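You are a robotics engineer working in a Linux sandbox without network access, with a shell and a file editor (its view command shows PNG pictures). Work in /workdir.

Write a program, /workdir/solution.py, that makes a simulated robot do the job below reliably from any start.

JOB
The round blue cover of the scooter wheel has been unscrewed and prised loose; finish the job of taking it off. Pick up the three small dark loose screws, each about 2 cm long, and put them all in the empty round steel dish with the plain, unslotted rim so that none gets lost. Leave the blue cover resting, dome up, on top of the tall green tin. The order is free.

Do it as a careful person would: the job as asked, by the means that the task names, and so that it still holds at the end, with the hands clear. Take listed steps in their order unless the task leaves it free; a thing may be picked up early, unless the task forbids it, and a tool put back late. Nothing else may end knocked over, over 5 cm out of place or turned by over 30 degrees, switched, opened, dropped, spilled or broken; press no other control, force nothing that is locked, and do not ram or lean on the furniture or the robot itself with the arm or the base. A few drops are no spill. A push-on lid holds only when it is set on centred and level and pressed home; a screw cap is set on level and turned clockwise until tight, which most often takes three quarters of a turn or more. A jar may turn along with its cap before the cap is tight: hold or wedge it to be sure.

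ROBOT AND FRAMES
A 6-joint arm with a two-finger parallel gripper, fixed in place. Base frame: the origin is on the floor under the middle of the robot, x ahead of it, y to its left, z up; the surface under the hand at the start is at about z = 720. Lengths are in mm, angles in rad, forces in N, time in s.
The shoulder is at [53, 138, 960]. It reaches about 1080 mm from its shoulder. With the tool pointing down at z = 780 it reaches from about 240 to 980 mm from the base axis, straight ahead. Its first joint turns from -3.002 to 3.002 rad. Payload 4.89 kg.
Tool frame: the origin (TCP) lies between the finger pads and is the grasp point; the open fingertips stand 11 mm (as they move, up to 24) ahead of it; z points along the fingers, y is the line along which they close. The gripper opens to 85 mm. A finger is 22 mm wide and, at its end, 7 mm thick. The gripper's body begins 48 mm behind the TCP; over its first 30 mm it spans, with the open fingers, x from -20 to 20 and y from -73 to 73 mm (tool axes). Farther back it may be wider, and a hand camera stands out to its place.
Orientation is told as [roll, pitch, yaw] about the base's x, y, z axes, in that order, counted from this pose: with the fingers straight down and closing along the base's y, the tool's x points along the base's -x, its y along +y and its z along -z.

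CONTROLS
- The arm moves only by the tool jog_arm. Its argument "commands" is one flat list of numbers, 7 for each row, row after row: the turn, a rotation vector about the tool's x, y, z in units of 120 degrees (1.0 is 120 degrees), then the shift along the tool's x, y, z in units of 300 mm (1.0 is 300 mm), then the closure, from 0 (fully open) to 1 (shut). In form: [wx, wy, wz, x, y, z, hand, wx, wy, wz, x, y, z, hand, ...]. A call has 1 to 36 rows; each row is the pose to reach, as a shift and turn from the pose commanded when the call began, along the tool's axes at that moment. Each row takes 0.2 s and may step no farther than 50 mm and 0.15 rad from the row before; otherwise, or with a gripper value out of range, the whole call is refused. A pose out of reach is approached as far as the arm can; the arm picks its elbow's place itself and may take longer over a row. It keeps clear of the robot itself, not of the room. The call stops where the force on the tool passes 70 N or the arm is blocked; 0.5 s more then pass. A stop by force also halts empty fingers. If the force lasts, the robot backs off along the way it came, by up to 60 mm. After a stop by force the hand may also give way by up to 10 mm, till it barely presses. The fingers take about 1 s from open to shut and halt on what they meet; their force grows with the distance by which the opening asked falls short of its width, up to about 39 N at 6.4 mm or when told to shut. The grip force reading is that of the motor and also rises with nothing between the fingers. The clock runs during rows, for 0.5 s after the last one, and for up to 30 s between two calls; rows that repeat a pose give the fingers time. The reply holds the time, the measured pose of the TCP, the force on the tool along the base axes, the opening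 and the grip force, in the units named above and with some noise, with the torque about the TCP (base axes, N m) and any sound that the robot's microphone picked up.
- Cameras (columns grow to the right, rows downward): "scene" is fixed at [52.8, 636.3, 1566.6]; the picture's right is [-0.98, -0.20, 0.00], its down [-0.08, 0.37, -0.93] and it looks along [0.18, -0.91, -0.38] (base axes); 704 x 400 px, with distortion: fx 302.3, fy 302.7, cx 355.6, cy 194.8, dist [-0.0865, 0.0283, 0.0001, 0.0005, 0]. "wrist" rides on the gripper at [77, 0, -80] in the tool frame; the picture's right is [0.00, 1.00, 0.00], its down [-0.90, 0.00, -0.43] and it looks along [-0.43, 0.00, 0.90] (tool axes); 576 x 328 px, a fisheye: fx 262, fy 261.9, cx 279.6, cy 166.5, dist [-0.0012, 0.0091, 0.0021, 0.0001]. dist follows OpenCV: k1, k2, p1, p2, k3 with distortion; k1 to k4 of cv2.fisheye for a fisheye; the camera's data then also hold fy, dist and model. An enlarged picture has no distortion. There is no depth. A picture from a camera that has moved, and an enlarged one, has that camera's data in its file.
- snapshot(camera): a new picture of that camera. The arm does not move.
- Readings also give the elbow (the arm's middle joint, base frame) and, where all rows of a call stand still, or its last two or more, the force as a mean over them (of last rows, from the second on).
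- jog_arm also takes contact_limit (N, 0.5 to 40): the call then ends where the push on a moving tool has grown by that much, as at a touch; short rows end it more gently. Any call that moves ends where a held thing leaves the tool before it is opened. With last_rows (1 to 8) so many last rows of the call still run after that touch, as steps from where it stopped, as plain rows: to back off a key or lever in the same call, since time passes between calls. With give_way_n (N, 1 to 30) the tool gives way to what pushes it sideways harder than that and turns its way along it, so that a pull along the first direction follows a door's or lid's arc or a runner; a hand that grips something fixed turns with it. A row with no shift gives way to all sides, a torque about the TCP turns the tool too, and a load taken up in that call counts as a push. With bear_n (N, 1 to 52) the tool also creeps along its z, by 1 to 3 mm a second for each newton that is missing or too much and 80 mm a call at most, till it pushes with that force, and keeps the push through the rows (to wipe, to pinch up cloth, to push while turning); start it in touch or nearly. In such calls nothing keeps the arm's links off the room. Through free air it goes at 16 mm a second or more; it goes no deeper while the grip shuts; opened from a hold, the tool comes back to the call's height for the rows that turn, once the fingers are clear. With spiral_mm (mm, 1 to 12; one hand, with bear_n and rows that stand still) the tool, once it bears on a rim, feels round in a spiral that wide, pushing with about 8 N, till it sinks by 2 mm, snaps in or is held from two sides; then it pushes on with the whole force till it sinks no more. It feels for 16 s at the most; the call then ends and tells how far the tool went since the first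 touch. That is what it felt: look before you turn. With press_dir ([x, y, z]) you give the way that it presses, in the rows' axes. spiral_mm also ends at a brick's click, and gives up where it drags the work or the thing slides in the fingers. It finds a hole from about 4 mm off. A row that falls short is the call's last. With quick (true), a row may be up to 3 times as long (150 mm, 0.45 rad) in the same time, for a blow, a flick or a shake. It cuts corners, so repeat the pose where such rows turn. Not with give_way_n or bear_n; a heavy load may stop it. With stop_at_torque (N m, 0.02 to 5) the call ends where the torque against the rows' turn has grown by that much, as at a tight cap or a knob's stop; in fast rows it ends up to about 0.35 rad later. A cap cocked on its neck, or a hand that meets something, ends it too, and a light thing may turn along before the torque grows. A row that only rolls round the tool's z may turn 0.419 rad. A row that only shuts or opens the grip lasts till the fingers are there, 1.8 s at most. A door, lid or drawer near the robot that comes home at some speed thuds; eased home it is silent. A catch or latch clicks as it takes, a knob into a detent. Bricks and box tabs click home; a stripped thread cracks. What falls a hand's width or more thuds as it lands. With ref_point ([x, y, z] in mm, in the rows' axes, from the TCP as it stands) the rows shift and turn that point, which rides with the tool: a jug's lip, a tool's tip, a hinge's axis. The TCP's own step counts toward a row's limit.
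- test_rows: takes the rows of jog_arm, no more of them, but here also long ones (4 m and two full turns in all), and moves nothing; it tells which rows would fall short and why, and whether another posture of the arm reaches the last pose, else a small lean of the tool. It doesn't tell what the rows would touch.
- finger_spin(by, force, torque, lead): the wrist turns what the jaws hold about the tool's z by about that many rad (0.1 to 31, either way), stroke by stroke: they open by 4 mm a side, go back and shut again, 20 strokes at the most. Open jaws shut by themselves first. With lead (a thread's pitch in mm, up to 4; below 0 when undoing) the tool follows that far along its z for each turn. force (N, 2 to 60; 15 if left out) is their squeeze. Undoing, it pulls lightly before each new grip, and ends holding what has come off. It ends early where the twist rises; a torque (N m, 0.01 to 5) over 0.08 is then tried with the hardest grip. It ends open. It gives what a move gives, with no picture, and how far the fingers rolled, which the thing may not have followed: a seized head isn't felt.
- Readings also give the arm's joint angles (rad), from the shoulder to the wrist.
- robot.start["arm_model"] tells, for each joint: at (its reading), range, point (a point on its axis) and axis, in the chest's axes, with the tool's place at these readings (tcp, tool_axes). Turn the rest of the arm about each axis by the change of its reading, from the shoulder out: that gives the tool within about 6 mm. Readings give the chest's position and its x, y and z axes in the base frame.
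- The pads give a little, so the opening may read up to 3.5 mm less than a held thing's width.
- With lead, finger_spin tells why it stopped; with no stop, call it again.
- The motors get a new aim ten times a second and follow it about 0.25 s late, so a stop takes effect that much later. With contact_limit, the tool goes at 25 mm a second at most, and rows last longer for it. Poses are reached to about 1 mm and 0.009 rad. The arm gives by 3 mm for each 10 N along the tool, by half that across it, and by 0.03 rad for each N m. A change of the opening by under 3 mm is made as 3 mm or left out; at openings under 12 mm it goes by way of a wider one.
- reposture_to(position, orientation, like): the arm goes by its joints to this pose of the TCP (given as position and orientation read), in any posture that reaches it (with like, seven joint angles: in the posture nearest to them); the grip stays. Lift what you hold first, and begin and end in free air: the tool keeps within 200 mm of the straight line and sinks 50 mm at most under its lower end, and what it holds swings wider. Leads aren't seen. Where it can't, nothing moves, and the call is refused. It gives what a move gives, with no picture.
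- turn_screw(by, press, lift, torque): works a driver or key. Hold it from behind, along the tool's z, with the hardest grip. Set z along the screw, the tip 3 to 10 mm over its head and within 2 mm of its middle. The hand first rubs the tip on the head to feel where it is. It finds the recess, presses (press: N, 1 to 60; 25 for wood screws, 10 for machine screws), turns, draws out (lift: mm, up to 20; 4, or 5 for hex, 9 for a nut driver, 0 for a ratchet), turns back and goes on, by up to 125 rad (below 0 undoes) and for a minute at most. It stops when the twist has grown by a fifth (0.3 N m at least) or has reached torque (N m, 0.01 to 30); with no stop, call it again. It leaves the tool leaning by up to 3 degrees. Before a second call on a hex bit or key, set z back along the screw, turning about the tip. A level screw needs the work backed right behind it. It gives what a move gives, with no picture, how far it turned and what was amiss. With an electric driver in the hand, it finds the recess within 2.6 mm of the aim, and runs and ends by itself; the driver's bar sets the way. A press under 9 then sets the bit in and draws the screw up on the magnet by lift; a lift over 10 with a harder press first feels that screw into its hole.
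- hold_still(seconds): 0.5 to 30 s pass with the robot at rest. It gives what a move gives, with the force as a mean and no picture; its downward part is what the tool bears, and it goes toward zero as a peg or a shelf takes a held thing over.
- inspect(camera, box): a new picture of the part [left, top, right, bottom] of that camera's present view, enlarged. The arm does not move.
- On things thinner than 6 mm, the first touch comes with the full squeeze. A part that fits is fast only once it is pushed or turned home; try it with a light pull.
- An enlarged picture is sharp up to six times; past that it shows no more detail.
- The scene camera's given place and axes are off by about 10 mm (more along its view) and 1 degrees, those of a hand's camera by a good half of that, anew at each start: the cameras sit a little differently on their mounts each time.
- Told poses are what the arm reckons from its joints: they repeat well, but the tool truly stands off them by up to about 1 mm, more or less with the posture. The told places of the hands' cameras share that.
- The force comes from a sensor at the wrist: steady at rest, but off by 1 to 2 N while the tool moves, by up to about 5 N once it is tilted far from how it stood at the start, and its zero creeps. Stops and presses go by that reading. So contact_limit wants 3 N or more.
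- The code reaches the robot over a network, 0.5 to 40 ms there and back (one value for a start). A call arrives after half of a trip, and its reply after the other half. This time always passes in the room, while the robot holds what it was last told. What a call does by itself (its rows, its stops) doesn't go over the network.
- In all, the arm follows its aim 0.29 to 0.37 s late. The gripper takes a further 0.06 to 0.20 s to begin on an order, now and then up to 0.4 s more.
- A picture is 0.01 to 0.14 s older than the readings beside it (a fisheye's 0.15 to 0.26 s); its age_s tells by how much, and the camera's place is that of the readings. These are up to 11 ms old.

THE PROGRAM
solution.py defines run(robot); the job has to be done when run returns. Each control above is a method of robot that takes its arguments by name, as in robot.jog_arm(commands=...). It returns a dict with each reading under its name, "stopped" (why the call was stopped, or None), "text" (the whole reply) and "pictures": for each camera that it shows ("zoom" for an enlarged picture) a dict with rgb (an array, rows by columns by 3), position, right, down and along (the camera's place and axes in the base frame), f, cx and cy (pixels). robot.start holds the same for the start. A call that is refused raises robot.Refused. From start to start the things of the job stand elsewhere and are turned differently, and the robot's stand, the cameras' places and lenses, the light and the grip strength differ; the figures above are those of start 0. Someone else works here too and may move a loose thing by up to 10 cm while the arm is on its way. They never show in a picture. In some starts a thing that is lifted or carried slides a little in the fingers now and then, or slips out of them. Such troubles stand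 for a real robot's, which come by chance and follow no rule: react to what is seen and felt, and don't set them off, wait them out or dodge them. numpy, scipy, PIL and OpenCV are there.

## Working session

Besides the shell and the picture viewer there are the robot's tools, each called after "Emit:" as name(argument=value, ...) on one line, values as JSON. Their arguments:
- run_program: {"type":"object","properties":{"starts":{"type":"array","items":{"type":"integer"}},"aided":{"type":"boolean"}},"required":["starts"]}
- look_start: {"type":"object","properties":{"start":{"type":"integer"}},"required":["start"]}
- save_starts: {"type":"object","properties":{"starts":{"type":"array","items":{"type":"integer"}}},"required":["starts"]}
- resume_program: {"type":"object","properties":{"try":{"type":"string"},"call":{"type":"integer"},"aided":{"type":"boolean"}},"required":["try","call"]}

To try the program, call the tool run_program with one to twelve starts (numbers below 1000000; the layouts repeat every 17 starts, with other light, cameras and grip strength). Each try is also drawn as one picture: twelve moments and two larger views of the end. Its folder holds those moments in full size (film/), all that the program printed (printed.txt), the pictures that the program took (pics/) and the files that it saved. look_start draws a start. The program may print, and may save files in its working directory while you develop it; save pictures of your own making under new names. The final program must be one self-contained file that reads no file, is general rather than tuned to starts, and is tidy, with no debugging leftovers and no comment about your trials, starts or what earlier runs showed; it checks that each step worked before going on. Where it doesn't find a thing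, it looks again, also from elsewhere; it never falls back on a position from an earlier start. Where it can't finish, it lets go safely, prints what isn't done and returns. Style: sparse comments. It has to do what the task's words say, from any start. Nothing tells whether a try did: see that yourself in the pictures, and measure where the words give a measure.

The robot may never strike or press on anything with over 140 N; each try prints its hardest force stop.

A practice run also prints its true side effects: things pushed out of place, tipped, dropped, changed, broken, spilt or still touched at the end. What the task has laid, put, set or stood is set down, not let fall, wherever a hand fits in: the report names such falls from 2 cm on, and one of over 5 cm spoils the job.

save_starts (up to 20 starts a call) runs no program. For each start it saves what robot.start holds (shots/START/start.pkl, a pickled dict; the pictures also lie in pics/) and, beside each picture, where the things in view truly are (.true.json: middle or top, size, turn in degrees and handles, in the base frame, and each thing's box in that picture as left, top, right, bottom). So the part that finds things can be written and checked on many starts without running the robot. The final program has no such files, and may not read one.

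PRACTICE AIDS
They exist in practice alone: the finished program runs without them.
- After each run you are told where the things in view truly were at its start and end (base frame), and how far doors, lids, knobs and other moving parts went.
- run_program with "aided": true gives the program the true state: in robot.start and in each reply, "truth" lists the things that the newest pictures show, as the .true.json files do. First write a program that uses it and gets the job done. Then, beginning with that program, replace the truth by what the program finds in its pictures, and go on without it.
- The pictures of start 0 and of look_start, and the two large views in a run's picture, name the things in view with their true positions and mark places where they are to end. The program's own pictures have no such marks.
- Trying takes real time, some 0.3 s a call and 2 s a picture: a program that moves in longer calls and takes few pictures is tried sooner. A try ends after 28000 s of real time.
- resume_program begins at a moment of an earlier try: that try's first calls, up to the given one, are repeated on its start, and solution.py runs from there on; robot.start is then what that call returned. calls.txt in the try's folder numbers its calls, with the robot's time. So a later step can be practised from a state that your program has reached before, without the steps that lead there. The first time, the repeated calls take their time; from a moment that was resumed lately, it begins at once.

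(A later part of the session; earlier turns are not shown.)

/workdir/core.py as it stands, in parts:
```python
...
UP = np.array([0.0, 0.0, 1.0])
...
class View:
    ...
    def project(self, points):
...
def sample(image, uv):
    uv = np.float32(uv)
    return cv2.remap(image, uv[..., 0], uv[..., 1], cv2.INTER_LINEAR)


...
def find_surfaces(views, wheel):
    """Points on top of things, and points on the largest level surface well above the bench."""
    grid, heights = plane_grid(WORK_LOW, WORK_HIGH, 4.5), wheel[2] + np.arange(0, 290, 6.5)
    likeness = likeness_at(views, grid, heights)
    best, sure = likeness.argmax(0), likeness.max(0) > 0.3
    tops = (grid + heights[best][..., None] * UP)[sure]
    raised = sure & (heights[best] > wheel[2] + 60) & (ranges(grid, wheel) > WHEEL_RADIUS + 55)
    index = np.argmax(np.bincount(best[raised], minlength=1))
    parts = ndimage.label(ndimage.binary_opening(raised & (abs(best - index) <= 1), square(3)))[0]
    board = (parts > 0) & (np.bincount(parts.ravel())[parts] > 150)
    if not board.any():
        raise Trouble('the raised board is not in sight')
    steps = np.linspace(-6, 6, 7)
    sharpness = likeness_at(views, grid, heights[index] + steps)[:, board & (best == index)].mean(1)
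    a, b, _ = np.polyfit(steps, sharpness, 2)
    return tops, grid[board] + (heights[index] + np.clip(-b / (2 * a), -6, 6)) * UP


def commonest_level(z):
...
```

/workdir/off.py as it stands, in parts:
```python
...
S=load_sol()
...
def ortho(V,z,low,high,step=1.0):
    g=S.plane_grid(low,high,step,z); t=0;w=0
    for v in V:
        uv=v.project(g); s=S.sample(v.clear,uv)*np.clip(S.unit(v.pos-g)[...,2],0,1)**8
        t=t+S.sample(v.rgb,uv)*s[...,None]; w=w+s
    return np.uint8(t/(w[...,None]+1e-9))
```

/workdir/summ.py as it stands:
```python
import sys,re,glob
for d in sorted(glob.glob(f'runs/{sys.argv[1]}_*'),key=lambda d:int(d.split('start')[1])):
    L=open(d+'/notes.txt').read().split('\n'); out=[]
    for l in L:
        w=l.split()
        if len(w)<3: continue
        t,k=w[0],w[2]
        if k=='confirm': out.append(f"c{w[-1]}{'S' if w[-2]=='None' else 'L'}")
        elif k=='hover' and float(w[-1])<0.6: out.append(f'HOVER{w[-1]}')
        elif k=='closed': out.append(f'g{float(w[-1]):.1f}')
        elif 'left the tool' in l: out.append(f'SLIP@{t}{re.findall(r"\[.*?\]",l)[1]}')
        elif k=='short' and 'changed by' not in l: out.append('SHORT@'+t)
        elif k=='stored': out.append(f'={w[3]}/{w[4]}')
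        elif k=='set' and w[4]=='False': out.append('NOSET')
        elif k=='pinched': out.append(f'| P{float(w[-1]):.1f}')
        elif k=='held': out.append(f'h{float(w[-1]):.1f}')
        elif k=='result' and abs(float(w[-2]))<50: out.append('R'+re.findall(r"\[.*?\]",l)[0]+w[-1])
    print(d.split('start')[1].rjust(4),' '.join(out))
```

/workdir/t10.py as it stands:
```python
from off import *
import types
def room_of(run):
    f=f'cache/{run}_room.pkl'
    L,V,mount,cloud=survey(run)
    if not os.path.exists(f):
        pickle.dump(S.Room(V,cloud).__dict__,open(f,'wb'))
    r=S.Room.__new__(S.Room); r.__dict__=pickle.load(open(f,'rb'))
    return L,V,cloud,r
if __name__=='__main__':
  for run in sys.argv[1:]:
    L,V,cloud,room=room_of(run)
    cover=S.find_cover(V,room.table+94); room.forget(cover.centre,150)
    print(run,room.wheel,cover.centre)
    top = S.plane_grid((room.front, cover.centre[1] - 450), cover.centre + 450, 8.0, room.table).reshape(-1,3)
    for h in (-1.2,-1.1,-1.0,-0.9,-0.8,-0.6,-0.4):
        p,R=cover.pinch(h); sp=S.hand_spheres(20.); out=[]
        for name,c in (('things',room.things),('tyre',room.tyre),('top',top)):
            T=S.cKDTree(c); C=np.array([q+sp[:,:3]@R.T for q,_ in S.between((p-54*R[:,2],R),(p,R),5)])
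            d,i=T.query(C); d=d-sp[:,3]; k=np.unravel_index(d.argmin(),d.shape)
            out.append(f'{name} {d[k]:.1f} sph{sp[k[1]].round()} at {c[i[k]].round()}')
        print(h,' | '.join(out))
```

```bash
cd /workdir && python3 summ.py 022; for s in 69 78; do echo == $s; grep -v "screws \|dish \[" runs/022_start$s/notes.txt | cut -c1-210 | head -60; done; cat off.py
```

```text
  68 c0.92S g11.5 =0/0 c0.88S g11.5 =0/0 c0.90S g11.5 =0/0 c0.74L g12.0 =1/1 c0.70L HOVER0.49 c0.74L HOVER0.21 c0.67L HOVER0.49 c0.76L HOVER0.21 c0.63L HOVER0.48 c0.76L HOVER0.20 c0.69L HOVER0.50 c0.29L c0.71L HOVER0.48 c0.75L HOVER0.21 c0.62L HOVER0.49 c0.30L c0.70L HOVER0.49
  69 c0.91S g11.1 =0/0 c0.88S g11.7 =0/0 c0.87S g11.7 =0/0 c0.70L g11.7 =1/1 c0.75L c0.71L SHORT@246.5 g11.7 =2/2 c0.76L SHORT@303.1 SHORT@316.4 SHORT@329.2 SHORT@332.8 c0.00S c0.76L c0.76L SHORT@379.1 SHORT@391.7 SHORT@404.1 SHORT@407.6 c0.00S c0.75L g20.4 =3/3
  70 c0.82S g11.7 =0/0 c0.89S g11.7 =0/0 c0.86S g11.7 =0/0 c0.69L g20.4 SLIP@189.1[574.4 6.0 805.8] NOSET =1/1 c0.62L g11.7 =2/2 c0.89S g11.7 =3/3
  71 c0.87S g0.0 c0.88S g11.6 =0/0 c0.90S g11.6 =0/0 c0.90S g11.6 =0/0 c0.84S g11.6 =1/1 c0.78L g11.6 =2/2 c0.72L g11.6 =3/3
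  72 c0.89S HOVER0.38 c0.90S g11.5 =1/1 c0.88S g11.5 =2/2 c0.91S g11.5 =2/2 c0.76L g11.5 =3/3
  74 c0.88S HOVER0.20 c0.87S g11.5 =0/0 c0.19L c0.72L g11.5 =1/1 c0.71L g11.5 =2/2 c0.89S g11.5 =2/2 c0.36L c0.77S g11.5 =3/3
  77 c0.73S HOVER0.17 c0.68S g11.6 =0/0 c0.79S g11.6 =0/0 c0.69L g11.6 =1/1 c0.59L g11.6 =2/2 c0.78S g11.6 =3/3
  78 c0.87S g11.7 =0/0 c0.89S g11.7 =0/0 c0.90S g11.7 =0/0 c0.81L SHORT@174.1 SHORT@182.3 c0.79L SHORT@202.7 SHORT@209.7 c0.80L SHORT@229.9 SHORT@238.1 c0.79L SHORT@255.0 SHORT@264.8 c0.35L c0.77L SHORT@294.8 SHORT@302.5 c0.77L SHORT@318.8 SHORT@328.6 c0.74L SHORT@346.7 SHORT@350.1 c0.75L SHORT@367.2 SHORT@377.0 c0.78L SHORT@395.2 SHORT@398.9 c0.79L SHORT@415.7 SHORT@426.3 c0.78L SHORT@446.0 SHORT@454.1 c0.76L SHORT@471.1
  81 c0.86S HOVER0.21 c0.84S g11.6 =0/0 c0.85S g11.2 =0/0 c0.73L c0.71L g11.6 =0/0 c0.37L c0.34L c0.70L c0.75L SHORT@252.3 c0.24L c0.75L HOVER0.22 c0.75L SHORT@324.5 c0.26L c0.76L HOVER0.18 c0.29L c0.78L HOVER0.18 c0.74L HOVER0.17 c0.27L c0.74L SHORT@476.1 c0.77L HOVER0.23 c0.28L c0.72L SHORT@546.9
  83 c0.89S g11.5 =0/0 c0.82S g11.2 =0/0 c0.86S g11.5 =0/0 c0.77S g11.5 =1/1 c0.69L g12.0 =2/2 c0.35L c0.46L c0.52L c0.55L
== 69
  25.4 #9 room [4.0 1.5 -0.5 -0.0 -0.0 -0.0] 719.64 849.83 [621.5 -348.6 719.6] 479.63 1621
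  25.4 #9 blue [500.7 -289.2 813.7 -2.3 1.5] (615, 5, 9)
  25.4 #9 green [512.0 -728.4] (278, 3, 9)
  54.0 #11 confirm [900.1 48.2 859.8] 0.76 [900.1 48.2 859.8] None 0.91
  54.0 #11 grasp [900.1 48.2 878.7] [0.000 0.000 -1.000] [-0.054 0.999 0.000] (27.98, 11.00) inf 97.24
  58.6 #12 hover 0.91
  63.7 #12 closed [900.1 48.2 859.8] None 0.90 [0.550 0.150 -0.730] 11.10
  65.5 #12 release [600.5 52.1 762.5] [0.000 0.000 -1.000] 19.49
  68.4 #12 SOUND heard: thud
  68.4 #12 DROPPED [698.9 50.9 914.3]
  81.9 #16 stored 0 0
  92.1 #18 confirm [858.9 135.2 859.8] 0.75 [859.1 135.1 859.8] None 0.88
  92.1 #18 grasp [859.1 135.1 878.7] [0.000 0.000 -1.000] [-0.155 0.988 0.000] (27.85, 11.00) inf 22.16
  96.7 #19 hover 0.89
 102.0 #19 closed [859.1 135.3 859.8] None 0.88 [-0.300 -0.200 0.070] 11.70
 103.7 #19 release [597.7 51.7 763.3] [0.000 0.000 -1.000] 20.39
 105.7 #19 SOUND heard: thud
 105.7 #19 DROPPED [779.1 109.4 913.6]
 119.3 #23 stored 0 0
 128.5 #25 confirm [863.0 185.4 859.8] 0.70 [863.1 185.5 859.8] None 0.87
 128.5 #25 grasp [863.1 185.5 878.7] [0.000 0.000 -1.000] [-0.930 0.368 0.000] (27.16, 11.00) 88.81 10.16
 132.3 #26 hover 0.82
 137.6 #26 closed [862.9 185.3 859.8] None 0.82 [-0.600 0.100 0.170] 11.70
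 139.3 #26 release [597.7 52.5 763.4] [0.000 0.000 -1.000] 20.78
 141.5 #26 SOUND heard: thud
 141.5 #26 DROPPED [766.2 136.7 913.7]
 156.2 #30 stored 0 0
 176.8 #35 confirm [675.4 52.6 724.2] 0.79 [676.4 52.6 724.2] 3.33 0.70
 176.8 #35 grasp [673.2 52.0 745.4] [0.118 0.022 -0.993] [-0.186 0.983 -0.000] (27.99, 4.65) 12.77 10.04
 181.2 #36 hover 0.87
 186.5 #36 closed [676.4 52.6 724.2] 3.33 0.75 [-0.184 -0.202 0.516] 11.70
 188.2 #36 release [599.7 51.8 761.9] [0.000 0.000 -1.000] 18.06
 195.6 #37 set down True [-0.145 -0.445 -0.165] 11.70
 212.6 #41 stored 1 1
 221.8 #43 confirm [774.9 145.5 724.2] 0.74 [775.2 145.8 724.2] 0.97 0.75
 221.8 #43 grasp [772.2 147.8 745.4] [-0.099 0.067 -0.993] [0.563 0.826 0.000] (36.60, 4.65) 2.07 4.70
 227.6 #44 hover 0.65
 230.3 #44 short [772.2 147.8 745.4] [772.5 147.5 773.1] stopped in row 2: the force on the tool changed by as much as was asked; the commanded pose now lies on the ro
 238.7 #46 confirm [785.4 122.7 724.2] 0.65 [785.3 122.7 724.2] 1.91 0.71
 238.7 #46 grasp [782.2 129.7 746.6] [0.205 -0.309 -0.929] [0.833 0.554 -0.000] (28.68, 4.00) 8.79 -2.41
 245.2 #47 hover 0.77
 246.5 #47 short [782.4 129.5 770.6] [780.1 133.2 783.2] stopped in row 3: the force on the tool passed its limit at 70 N (the readings are from after the stop); the c
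 250.6 #47 closed [785.5 122.7 724.2] 1.83 0.67 [-0.235 -0.000 0.386] 11.70
 252.2 #47 release [562.3 81.0 765.7] [0.000 0.000 -1.000] 16.16
 261.3 #48 set down True [0.026 -0.398 0.826] 11.70
 278.2 #52 stored 2 2
 297.6 #57 confirm [774.7 145.5 724.2] 0.75 [775.0 145.8 724.2] 0.97 0.76
 297.6 #57 grasp [773.9 151.2 746.1] [0.118 0.022 -0.993] [-0.988 0.100 -0.115] (31.99, 2.96) 5.92 1.92
 301.8 #58 hover 0.75
 303.1 #58 short [773.7 151.0 770.1] [772.0 150.5 783.0] stopped in row 3: the force on the tool passed its limit at 70 N (the readings are from after the stop); the c
 304.3 #58 short [773.7 151.0 746.1] [771.8 150.7 780.8] stopped in row 2: the force on the tool changed by as much as was asked; the commanded pose now lies on the ro
 316.4 #58 short [699.9 165.6 899.8] [711.4 164.7 908.8] None
 329.2 #60 short [783.7 381.8 962.3] [785.1 385.3 988.8] None
 332.8 #60 short [844.5 243.6 962.3] [842.1 237.9 943.4] None
 332.8 #60 confirm [896.1 348.8 724.2] 0.48 [887.1 339.8 729.6] None 0.00
 340.2 #62 confirm [774.7 145.2 724.2] 0.80 [774.8 145.7 724.2] 0.97 0.76
 340.2 #62 grasp [771.8 147.7 745.4] [-0.099 0.067 -0.993] [0.563 0.826 0.000] (36.60, 4.65) 2.47 4.70
 346.3 #63 hover 0.67
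 349.2 #63 short [772.2 147.7 745.4] [772.9 147.4 773.1] stopped in row 2: the force on the tool changed by as much as was asked; the commanded pose now lies on the ro
 370.0 #68 confirm [774.7 145.4 724.2] 0.76 [774.8 145.9 724.2] 0.97 0.76
== 78
  24.6 #9 room [2.6 5.7 -8.1 -0.0 -0.0 -0.0] 719.44 849.42 [669.5 -398.0 719.4] 482.11 1372
  24.6 #9 blue [549.6 -340.8 814.3 -2.2 1.9] (774, 7, 9)
  24.6 #9 green [577.6 -766.3] (255, 3, 9)
  50.8 #11 confirm [950.1 111.2 859.4] 0.78 [950.0 111.8 859.4] None 0.87
  50.8 #11 grasp [948.5 111.7 879.5] [0.119 0.014 -0.993] [-0.117 0.993 0.000] (27.92, 10.76) inf 26.44
  55.2 #12 hover 0.90
  60.2 #12 closed [950.0 112.0 859.4] None 0.87 [0.512 -0.166 0.333] 11.70
  61.8 #12 release [651.1 -20.3 764.7] [0.000 0.000 -1.000] 20.67
  63.6 #12 DROPPED [894.5 87.7 914.0]
  77.9 #16 stored 0 0
  87.4 #18 confirm [891.0 -72.9 859.4] 0.69 [890.9 -72.3 859.4] None 0.89
  87.4 #18 grasp [890.9 -72.3 878.3] [0.000 0.000 -1.000] [-0.115 0.993 0.000] (27.92, 11.00) inf 2.83
  91.5 #19 hover 0.85
  96.4 #19 closed [890.9 -72.1 859.4] None 0.86 [-0.450 0.400 -0.022] 11.70
  98.0 #19 release [649.7 -19.5 763.0] [0.000 0.000 -1.000] 20.86
 100.5 #19 SOUND heard: thud
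 100.5 #19 DROPPED [757.4 -43.1 912.9]
 113.8 #23 stored 0 0
 123.0 #25 confirm [891.9 62.1 859.4] 0.64 [892.1 62.9 859.4] None 0.90
 123.0 #25 grasp [892.1 62.9 878.3] [0.000 0.000 -1.000] [-0.070 0.998 0.000] (27.97, 11.00) inf 6.06
 127.2 #26 hover 0.91
 131.9 #26 closed [892.1 63.1 859.4] None 0.89 [0.400 -0.300 -0.522] 11.70
 133.6 #26 release [650.3 -20.4 762.5] [0.000 0.000 -1.000] 20.42
 135.3 #26 SOUND heard: thud
 135.3 #26 DROPPED [850.9 48.9 913.5]
 148.4 #30 stored 0 0
 167.5 #35 confirm [871.5 34.8 724.0] 0.72 [871.6 34.9 724.0] 5.57 0.81
 167.5 #35 grasp [872.9 32.8 746.3] [0.468 -0.232 -0.853] [0.444 0.896 0.000] (28.68, 3.67) 9.95 12.89
 172.8 #36 hover 0.86
 174.1 #36 short [873.1 33.0 770.3] [862.0 38.9 792.6] stopped in row 3: the force on the tool passed its limit at 70 N (the readings are from after the stop); the c
 176.7 #36 short [873.1 33.0 746.3] [871.7 33.3 752.3] stopped in row 8: the force on the tool changed by as much as was asked; the commanded pose now lies on the ro
 182.3 #36 short [799.6 63.3 892.2] [807.1 67.0 897.5] None
 195.2 #40 confirm [871.5 35.0 724.0] 0.78 [871.6 35.3 724.0] 5.57 0.79
 195.2 #40 grasp [872.9 33.2 746.3] [0.468 -0.232 -0.853] [0.444 0.896 -0.000] (28.68, 3.67) 10.04 12.89
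 201.4 #41 hover 0.86
 202.7 #41 short [873.1 33.2 770.3] [863.3 37.9 787.3] stopped in row 3: the force on the tool passed its limit at 70 N (the readings are from after the stop); the c
 203.6 #41 short [873.1 33.2 746.3] [863.2 38.2 787.4] stopped in row 2: the force on the tool changed by as much as was asked; the commanded pose now lies on the ro
 209.7 #41 short [799.1 63.9 892.1] [806.6 66.5 898.7] None
 223.4 #45 confirm [871.6 34.9 724.0] 0.74 [871.5 34.9 724.0] 5.57 0.80
 223.4 #45 grasp [872.8 32.8 746.3] [0.468 -0.232 -0.853] [0.444 0.896 0.000] (28.68, 3.67) 10.05 12.89
 228.7 #46 hover 0.86
 229.9 #46 short [873.0 33.0 770.3] [865.0 36.3 784.5] stopped in row 3: the force on the tool passed its limit at 70 N (the readings are from after the stop); the c
 232.2 #46 short [873.0 33.0 746.3] [871.4 33.5 752.3] stopped in row 6: the force on the tool changed by as much as was asked; the commanded pose now lies on the ro
 238.1 #46 short [799.3 63.6 892.2] [806.9 66.4 898.5] None
 251.2 #50 confirm [871.4 34.7 724.0] 0.76 [871.7 35.0 724.0] 5.57 0.79
 251.2 #50 grasp [866.3 28.7 745.4] [0.430 0.500 -0.752] [-0.758 0.652 -0.000] (36.60, 3.43) 6.80 3.34
 255.0 #50 short [855.6 16.2 794.2] [846.9 7.7 816.6] stopped in row 6: the force on the tool passed its limit at 70 N (the readings are from after the stop); the c
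 264.8 #50 short [799.4 63.4 892.2] [808.8 54.8 896.6] None
 280.3 #55 confirm [922.1 263.3 724.0] 0.48 [918.9 257.9 724.0] 3.40 0.35
 288.3 #57 confirm [871.4 35.0 724.0] 0.77 [871.4 34.9 724.0] 5.57 0.77
 288.3 #57 grasp [872.7 32.8 746.3] [0.468 -0.232 -0.853] [0.444 0.896 0.000] (28.68, 3.67) 10.08 12.89
 293.5 #58 hover 0.86
 294.8 #58 short [872.9 33.0 770.3] [866.2 36.7 780.8] stopped in row 3: the force on the tool passed its limit at 70 N (the readings are from after the stop); the c
 296.9 #58 short [872.9 33.0 746.3] [871.2 33.6 752.3] stopped in row 6: the force on the tool changed by as much as was asked; the commanded pose now lies on the ro
 302.5 #58 short [799.3 63.3 892.2] [806.1 65.5 899.6] None
 315.3 #62 confirm [871.7 35.1 724.0] 0.78 [871.6 35.0 724.0] 5.57 0.77
 315.3 #62 grasp [866.2 28.7 745.4] [0.430 0.500 -0.752] [-0.758 0.652 0.000] (36.60, 3.43) 6.75 3.34
 318.8 #62 short [855.5 16.2 794.2] [847.3 7.6 813.1] stopped in row 6: the force on the tool passed its limit at 70 N (the readings are from after the stop); the c
 328.6 #62 short [799.0 63.7 891.8] [808.5 55.3 896.3] None
 341.4 #66 confirm [871.8 34.9 724.0] 0.75 [871.6 35.0 724.0] 5.57 0.74
import pickle, numpy as np, cv2, sys, os
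from PIL import Image
import importlib.util
def load_sol():
    src=open('core.py').read()+open('job.py').read()
    import types
    m=types.ModuleType('sol'); m.note=lambda *a: None
    exec(compile(src,'sol','exec'),m.__dict__); return m
S=load_sol()
def log(run): return pickle.load(open(f'runs/{run}/log.pkl','rb'))
def view(e,mount=None): return S.View(e['pic'],e['p'],e['R'],e['gap'],e['mount'] if mount is None else mount)
def survey(run):
    f=f'cache/{run}.pkl'; os.makedirs('cache',exist_ok=True)
    L=log(run); V=[view(e) for e in L[1:10]]
    if not os.path.exists(f):
        pickle.dump(S.calibrate(V),open(f,'wb'))
    mount,cloud=pickle.load(open(f,'rb'))
    for v in V: v.set_mount(mount)
    return L,V,mount,cloud
def ortho(V,z,low,high,step=1.0):
    g=S.plane_grid(low,high,step,z); t=0;w=0
    for v in V:
        uv=v.project(g); s=S.sample(v.clear,uv)*np.clip(S.unit(v.pos-g)[...,2],0,1)**8
        t=t+S.sample(v.rgb,uv)*s[...,None]; w=w+s
    return np.uint8(t/(w[...,None]+1e-9))
```

View /workdir/runs/022_start69/film.png

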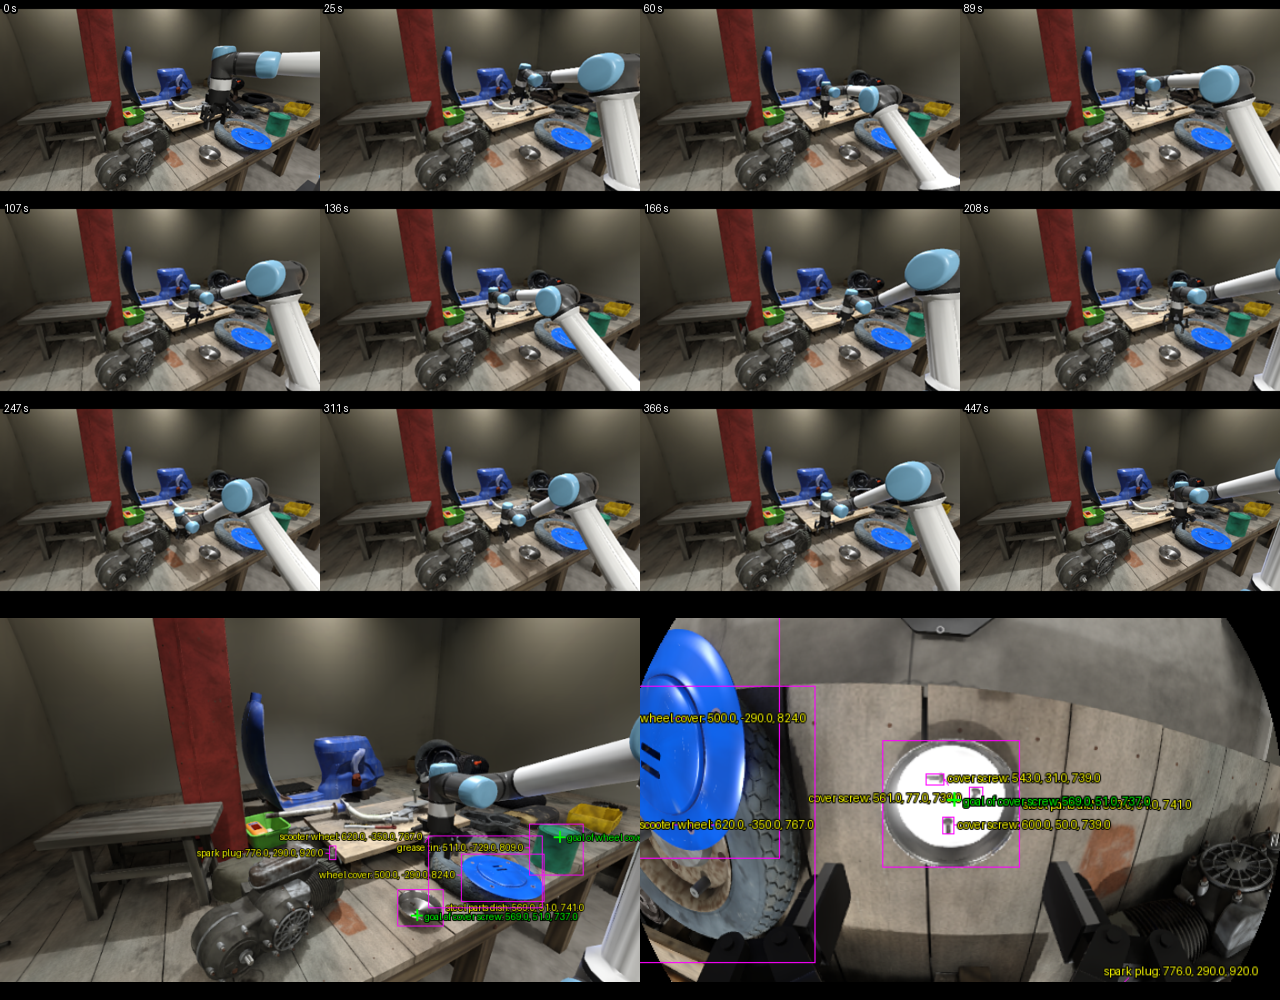

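```bash
cd /workdir && for s in 68 81; do echo == $s; grep "grasp\|short\|hover" runs/022_start$s/notes.txt | cut -c1-170 | sed -n 7,30p; done
cat > t16.py <<'E'
from t10 import *
ims=[]
for s in (68,69,78,81):
    L,V,cloud,room=room_of(f'022_start{s}')
    lo,hi=(700,-150),(1000,420)
    im=cv2.resize(ortho(V,room.board,lo,hi),None,fx=1.0,fy=1.0)
    for p in room.surfaces[room.board]:
        im[int(p[0]-lo[0])%300,int(p[1]-lo[1])%570]=(255,0,0) if lo[0]<p[0]<hi[0] and lo[1]<p[1]<hi[1] else im[int(p[0]-lo[0])%300,int(p[1]-lo[1])%570]
    for p in room.things:
        if lo[0]<p[0]<hi[0] and lo[1]<p[1]<hi[1] and abs(p[2]-room.board)>1 and abs(p[2]-room.board+20)>1:
            im[int(p[0]-lo[0]),int(p[1]-lo[1])]=(0,255,0) if p[2]>room.board+10 else (0,200,255)
    for x in range(700,1000,50): cv2.putText(im,str(x),(0,x-700+4),0,0.35,(255,255,0),1)
    ims.append(im)
M=np.vstack([np.hstack(ims[:2]),np.hstack(ims[2:])])
Image.fromarray(cv2.resize(M,None,fx=1.4,fy=1.4)).save('v/edge.png')
E
python3 t16.py
```

```text
== 68
 175.0 #35 grasp [756.5 -20.6 744.5] [0.000 0.000 -1.000] [-0.308 0.951 0.000] (31.76, 5.22) 10.11 7.69
 179.3 #36 hover 0.82
 230.3 #46 grasp [796.8 65.5 745.6] [0.113 0.040 -0.993] [-0.330 0.944 0.000] (36.60, 4.65) 2.84 -3.14
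 236.9 #47 hover 0.49
 239.9 #47 short [797.0 65.3 745.6] [797.2 65.1 762.6] stopped in row 3: the force on the tool changed by as much as was asked; the commanded pose now lies on the ro
 270.0 #55 grasp [742.1 -25.4 745.6] [0.119 -0.009 -0.993] [0.075 0.997 -0.000] (36.60, 4.65) 4.81 10.75
 275.9 #56 hover 0.21
 293.6 #61 grasp [796.7 65.5 745.6] [0.113 0.040 -0.993] [-0.330 0.944 0.000] (36.60, 4.65) 2.94 -3.14
 300.1 #62 hover 0.49
 303.2 #62 short [796.8 65.3 745.6] [796.8 65.1 762.4] stopped in row 3: the force on the tool changed by as much as was asked; the commanded pose now lies on the ro
 333.8 #70 grasp [742.2 -25.4 745.6] [0.119 -0.009 -0.993] [0.075 0.997 -0.000] (36.60, 4.65) 4.86 11.02
 339.8 #71 hover 0.21
 357.3 #76 grasp [797.1 65.1 745.6] [0.113 0.040 -0.993] [-0.330 0.944 0.000] (36.60, 4.65) 2.48 7.00
 363.8 #77 hover 0.48
 367.0 #77 short [797.1 65.1 745.6] [797.2 64.8 762.7] stopped in row 3: the force on the tool changed by as much as was asked; the commanded pose now lies on the ro
 397.3 #85 grasp [741.8 -25.5 745.6] [0.119 -0.009 -0.993] [0.075 0.997 -0.000] (36.60, 4.65) 4.57 9.53
 403.5 #86 hover 0.20
 421.3 #91 grasp [796.6 65.6 745.6] [0.113 0.040 -0.993] [-0.330 0.944 0.000] (36.60, 4.65) 3.06 -3.14
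 427.6 #92 hover 0.50
 430.8 #92 short [796.6 65.4 745.6] [796.7 65.4 762.2] stopped in row 3: the force on the tool changed by as much as was asked; the commanded pose now lies on the ro
 469.1 #102 grasp [796.9 65.4 745.6] [0.113 0.040 -0.993] [-0.330 0.944 0.000] (36.60, 4.65) 2.72 -3.14
 475.6 #103 hover 0.48
 478.6 #103 short [797.0 65.4 745.6] [797.0 65.3 762.5] stopped in row 2: the force on the tool changed by as much as was asked; the commanded pose now lies on the ro
 508.9 #111 grasp [742.0 -25.1 745.6] [0.119 -0.009 -0.993] [0.075 0.997 -0.000] (36.60, 4.65) 4.67 9.53
== 81
 144.8 #31 grasp [831.3 107.7 746.6] [0.512 0.103 -0.853] [-0.197 0.980 -0.000] (28.68, 3.67) 3.85 14.93
 149.6 #32 hover 0.84
 152.8 #32 short [831.3 107.9 746.6] [831.7 107.5 754.9] stopped in row 5: the force on the tool changed by as much as was asked; the commanded pose now lies on the ro
 172.2 #37 grasp [855.5 170.7 874.4] [0.000 0.000 -1.000] [0.866 0.500 0.000] (28.00, 5.22) 110.72 7.57
 178.8 #38 hover 0.80
 248.0 #55 grasp [831.7 106.9 746.6] [0.487 0.191 -0.853] [-0.365 0.931 -0.000] (28.00, 3.67) 2.38 5.30
 252.3 #55 short [819.5 102.1 797.9] [813.8 96.9 807.5] stopped in row 8: the force on the tool passed its limit at 70 N (the readings are from after the stop); the c
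 287.2 #65 grasp [827.3 106.9 745.7] [0.659 -0.034 -0.752] [0.051 0.999 0.000] (31.74, 3.43) 8.86 9.84
 292.3 #66 hover 0.22
 320.4 #74 grasp [831.9 106.8 746.6] [0.487 0.191 -0.853] [-0.365 0.931 -0.000] (28.00, 3.67) 2.18 6.90
 324.5 #74 short [819.7 102.1 797.9] [813.7 96.1 807.9] stopped in row 7: the force on the tool passed its limit at 70 N (the readings are from after the stop); the c
 358.8 #84 grasp [827.6 106.8 745.7] [0.659 -0.034 -0.752] [0.051 0.999 0.000] (31.74, 3.43) 9.02 9.38
 364.1 #85 hover 0.18
 400.3 #95 grasp [827.7 106.8 745.7] [0.659 -0.034 -0.752] [0.051 0.999 0.000] (31.74, 3.43) 9.11 6.72
 405.6 #96 hover 0.18
 432.6 #104 grasp [827.5 106.9 745.7] [0.659 -0.034 -0.752] [0.051 0.999 0.000] (31.74, 3.43) 9.01 9.84
 438.0 #105 hover 0.17
 472.1 #115 grasp [831.9 106.8 746.6] [0.487 0.191 -0.853] [-0.365 0.931 -0.000] (28.00, 3.67) 2.17 1.49
 476.1 #115 short [819.7 102.0 797.9] [814.2 95.6 808.3] stopped in row 8: the force on the tool passed its limit at 70 N (the readings are from after the stop); the c
 502.9 #123 grasp [827.7 106.8 745.7] [0.659 -0.034 -0.752] [0.051 0.999 0.000] (31.74, 3.43) 9.14 6.72
 507.9 #124 hover 0.23
 542.5 #134 grasp [831.5 106.3 746.6] [0.487 0.191 -0.853] [-0.365 0.931 -0.000] (28.00, 3.67) 2.43 6.03
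 546.9 #134 short [819.3 101.6 797.9] [813.5 95.4 808.8] stopped in row 8: the force on the tool passed its limit at 70 N (the readings are from after the stop); the c
```

View /workdir/v/edge.png

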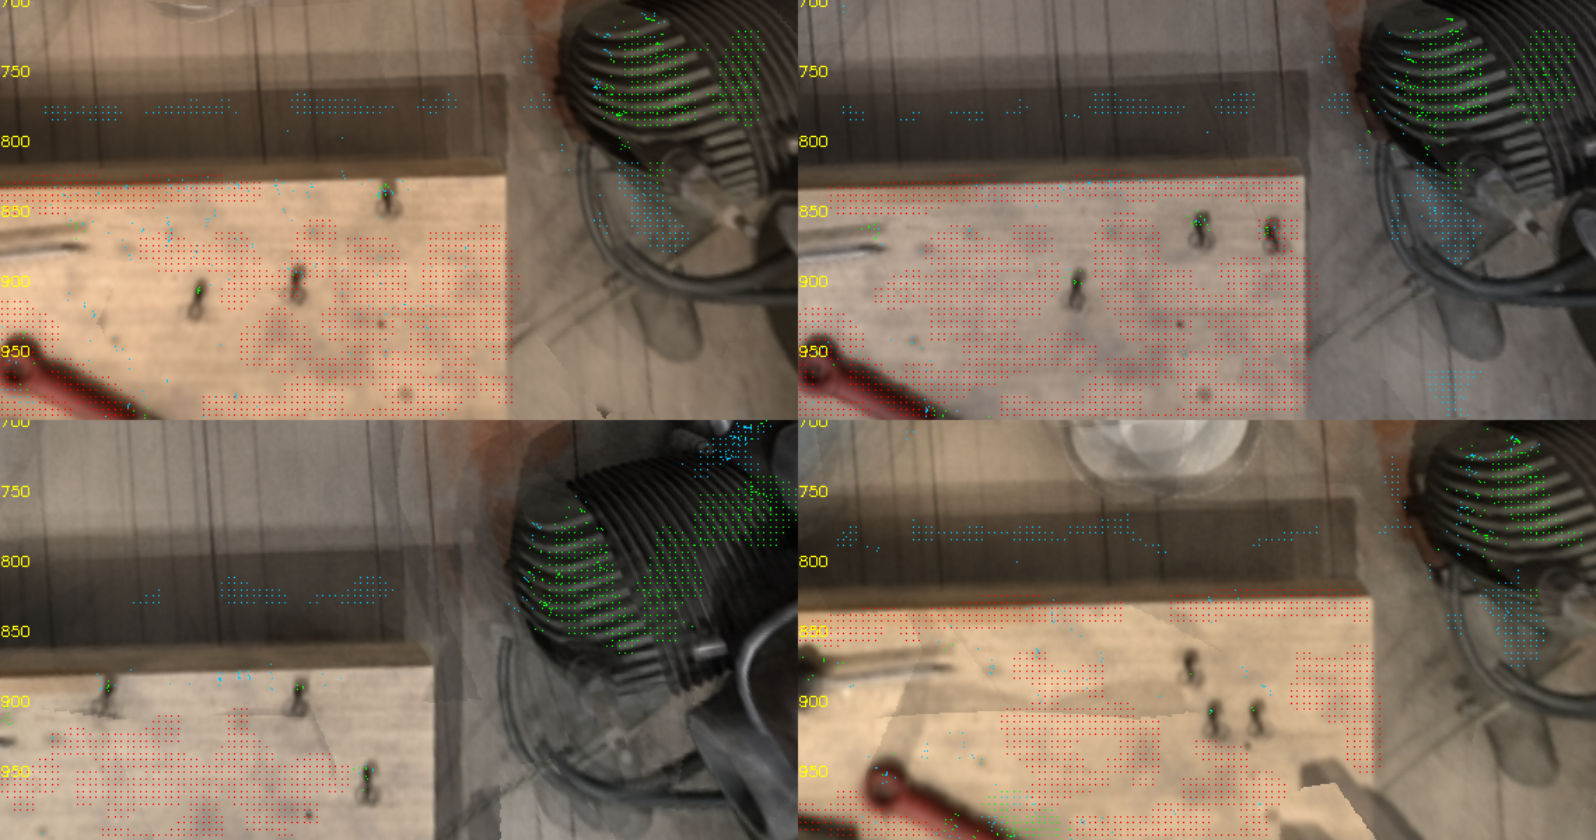

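```bash
cd /workdir && ls cache | grep room | wc -l; ls -d runs/021* runs/017* | head -30 | tr '\n' ' '; cat > t17.py <<'E'
from t10 import *
import glob
from multiprocessing import Pool
def one(run):
    L,V,cloud,room=room_of(run)
    lo,hi=(700,-650),(1300,420)
    im=np.ascontiguousarray(ortho(V,room.board,lo,hi,2.0))
    b=room.surfaces[room.board]
    for p in b: im[int(p[0]-lo[0])//2,np.clip(int(p[1]-lo[1])//2,0,im.shape[1]-1)]=(255,0,0)
    near=cloud[(abs(cloud[:,2]-room.board)<4)]
    near=near[S.cKDTree(b).query(near)[0]<50]
    for p in near: cv2.circle(im,(int(p[1]-lo[1])//2,int(p[0]-lo[0])//2),1,(0,0,255),-1)
    P=np.vstack([b,near])[:,:2]
    box=cv2.boxPoints(cv2.minAreaRect(np.float32(P)))
    cv2.polylines(im,[np.int32(np.round((box-lo)/2))[:,::-1]],True,(0,255,0),1)
    cv2.putText(im,run,(5,15),0,0.5,(255,255,0),1)
    return im
if __name__=='__main__':
    runs=[d[5:] for d in sorted(glob.glob('runs/021_*'))]
    ims=Pool(4).map(one,runs)
    Image.fromarray(np.vstack([np.hstack(ims[i:i+3]) for i in range(0,12,3)])).save('v/edge.png')
E
nproc; time python3 t17.py
```

```text
6
runs/017_start44 runs/017_start45 runs/017_start46 runs/017_start47 runs/017_start48 runs/017_start49 runs/017_start50 runs/017_start51 runs/017_start52 runs/017_start53 runs/017_start54 runs/017_start55 runs/021_start56 runs/021_start57 runs/021_start58 runs/021_start59 runs/021_start60 runs/021_start61 runs/021_start62 runs/021_start63 runs/021_start64 runs/021_start65 runs/021_start66 runs/021_start67 2
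real	1m0.501s
user	1m55.732s
sys	0m3.041s
```

View /workdir/v/edge.png

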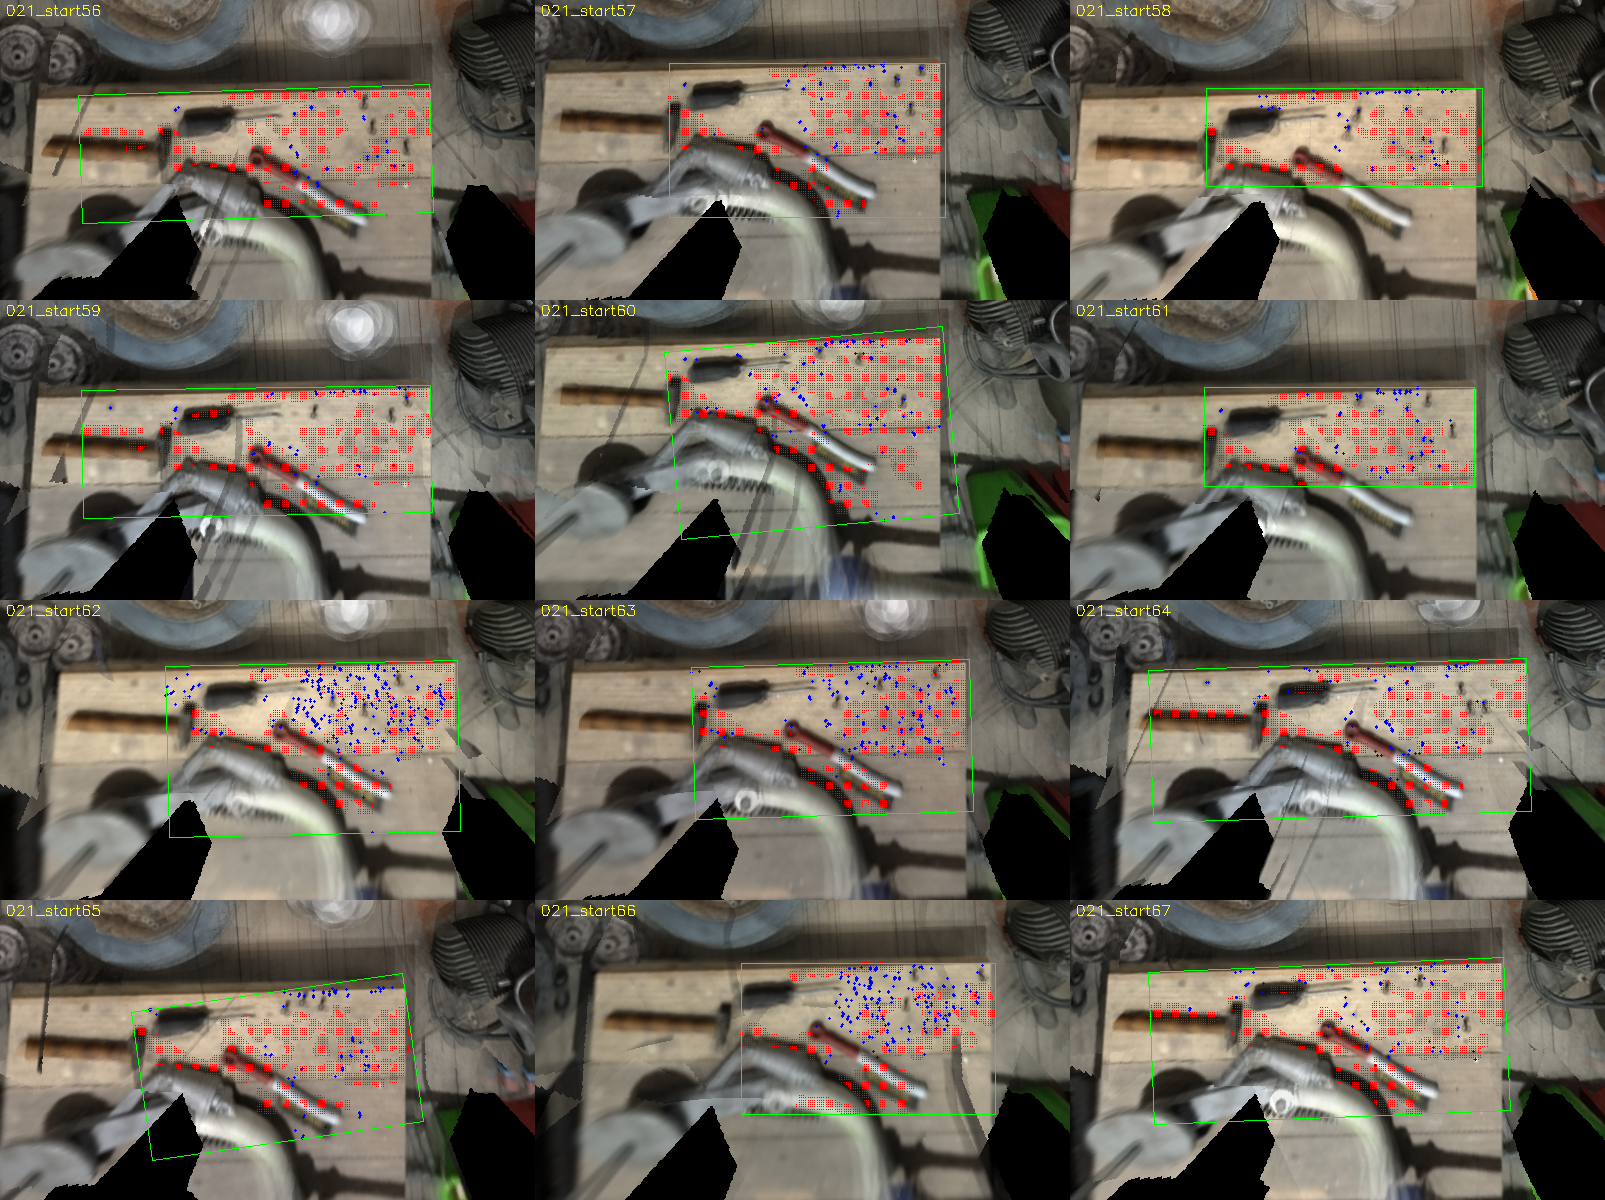

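```bash
cd /workdir && cp core.py core_v4.py && cp job.py job_v4.py && python3 - <<'E'
s=open('core.py').read()
s=s.replace('''    return tops, grid[board] + (heights[index] + np.clip(-b / (2 * a), -6, 6)) * UP

''','''    return tops, fill_board(views, grid[board] + (heights[index] + np.clip(-b / (2 * a), -6, 6)) * UP)


def fill_board(views, patches):
    """Points all over the board that the patches lie on, out to the edge where its light top ends."""
    low, high = patches.min(0), patches.max(0)
    y = np.arange(low[1], high[1] + 4, 4.5)
    slants = np.arange(-0.12, 0.12, 0.006)[:, None] * (y - y.mean())
    x = (low[0] + np.arange(-60.0, 30.0)[:, None, None] + slants).reshape(-1, len(y))
    edges, contrast = np.stack(np.broadcast_arrays(x, y, low[2]), -1), 0.0
    for view in views:
        log = np.log(view.rgb.mean(-1, dtype=np.float32) + 10)
        inner, outer = (view.project(edges + (d, 0, 0)) for d in (2.5, -2.5))
        contrast += (np.tanh(4 * (sample(log, inner) - sample(log, outer))) * sample(view.clear, inner)).sum(1)
    return np.concatenate([edges[contrast.argmax()] + (d, 0, 0) for d in np.arange(0, high[0] - low[0], 4.5)])

''')
open('core.py','w').write(s)
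E
cat > t17.py <<'E'
from t10 import *
import glob,time
from multiprocessing import Pool
def one(run):
    L,V,cloud,room=room_of(run)
    lo,hi=(740,-450),(960,300)
    im=np.ascontiguousarray(ortho(V,room.board,lo,hi,1.0))
    t=time.time(); b=S.fill_board(V,room.surfaces[room.board]); t=time.time()-t
    n=len(np.unique(b[:,1]))
    for p in b[:n:3]: cv2.circle(im,(int(p[1]-lo[1]),int(round(p[0]-lo[0]))),1,(255,0,0),-1)
    cv2.putText(im,run+f' {t:.1f}s',(5,15),0,0.5,(255,255,0),1)
    return im[:160]
if __name__=='__main__':
    runs=[d[5:] for d in sorted(glob.glob('runs/021_*'))]+[f'022_start{s}' for s in (68,69,78,81)]
    ims=Pool(2).map(one,runs)
    Image.fromarray(np.vstack([np.hstack(ims[i:i+2]) for i in range(0,16,2)])).save('v/edge.png')
E
time python3 t17.py
```

```text
real	0m12.103s
user	0m19.396s
sys	0m2.199s
```

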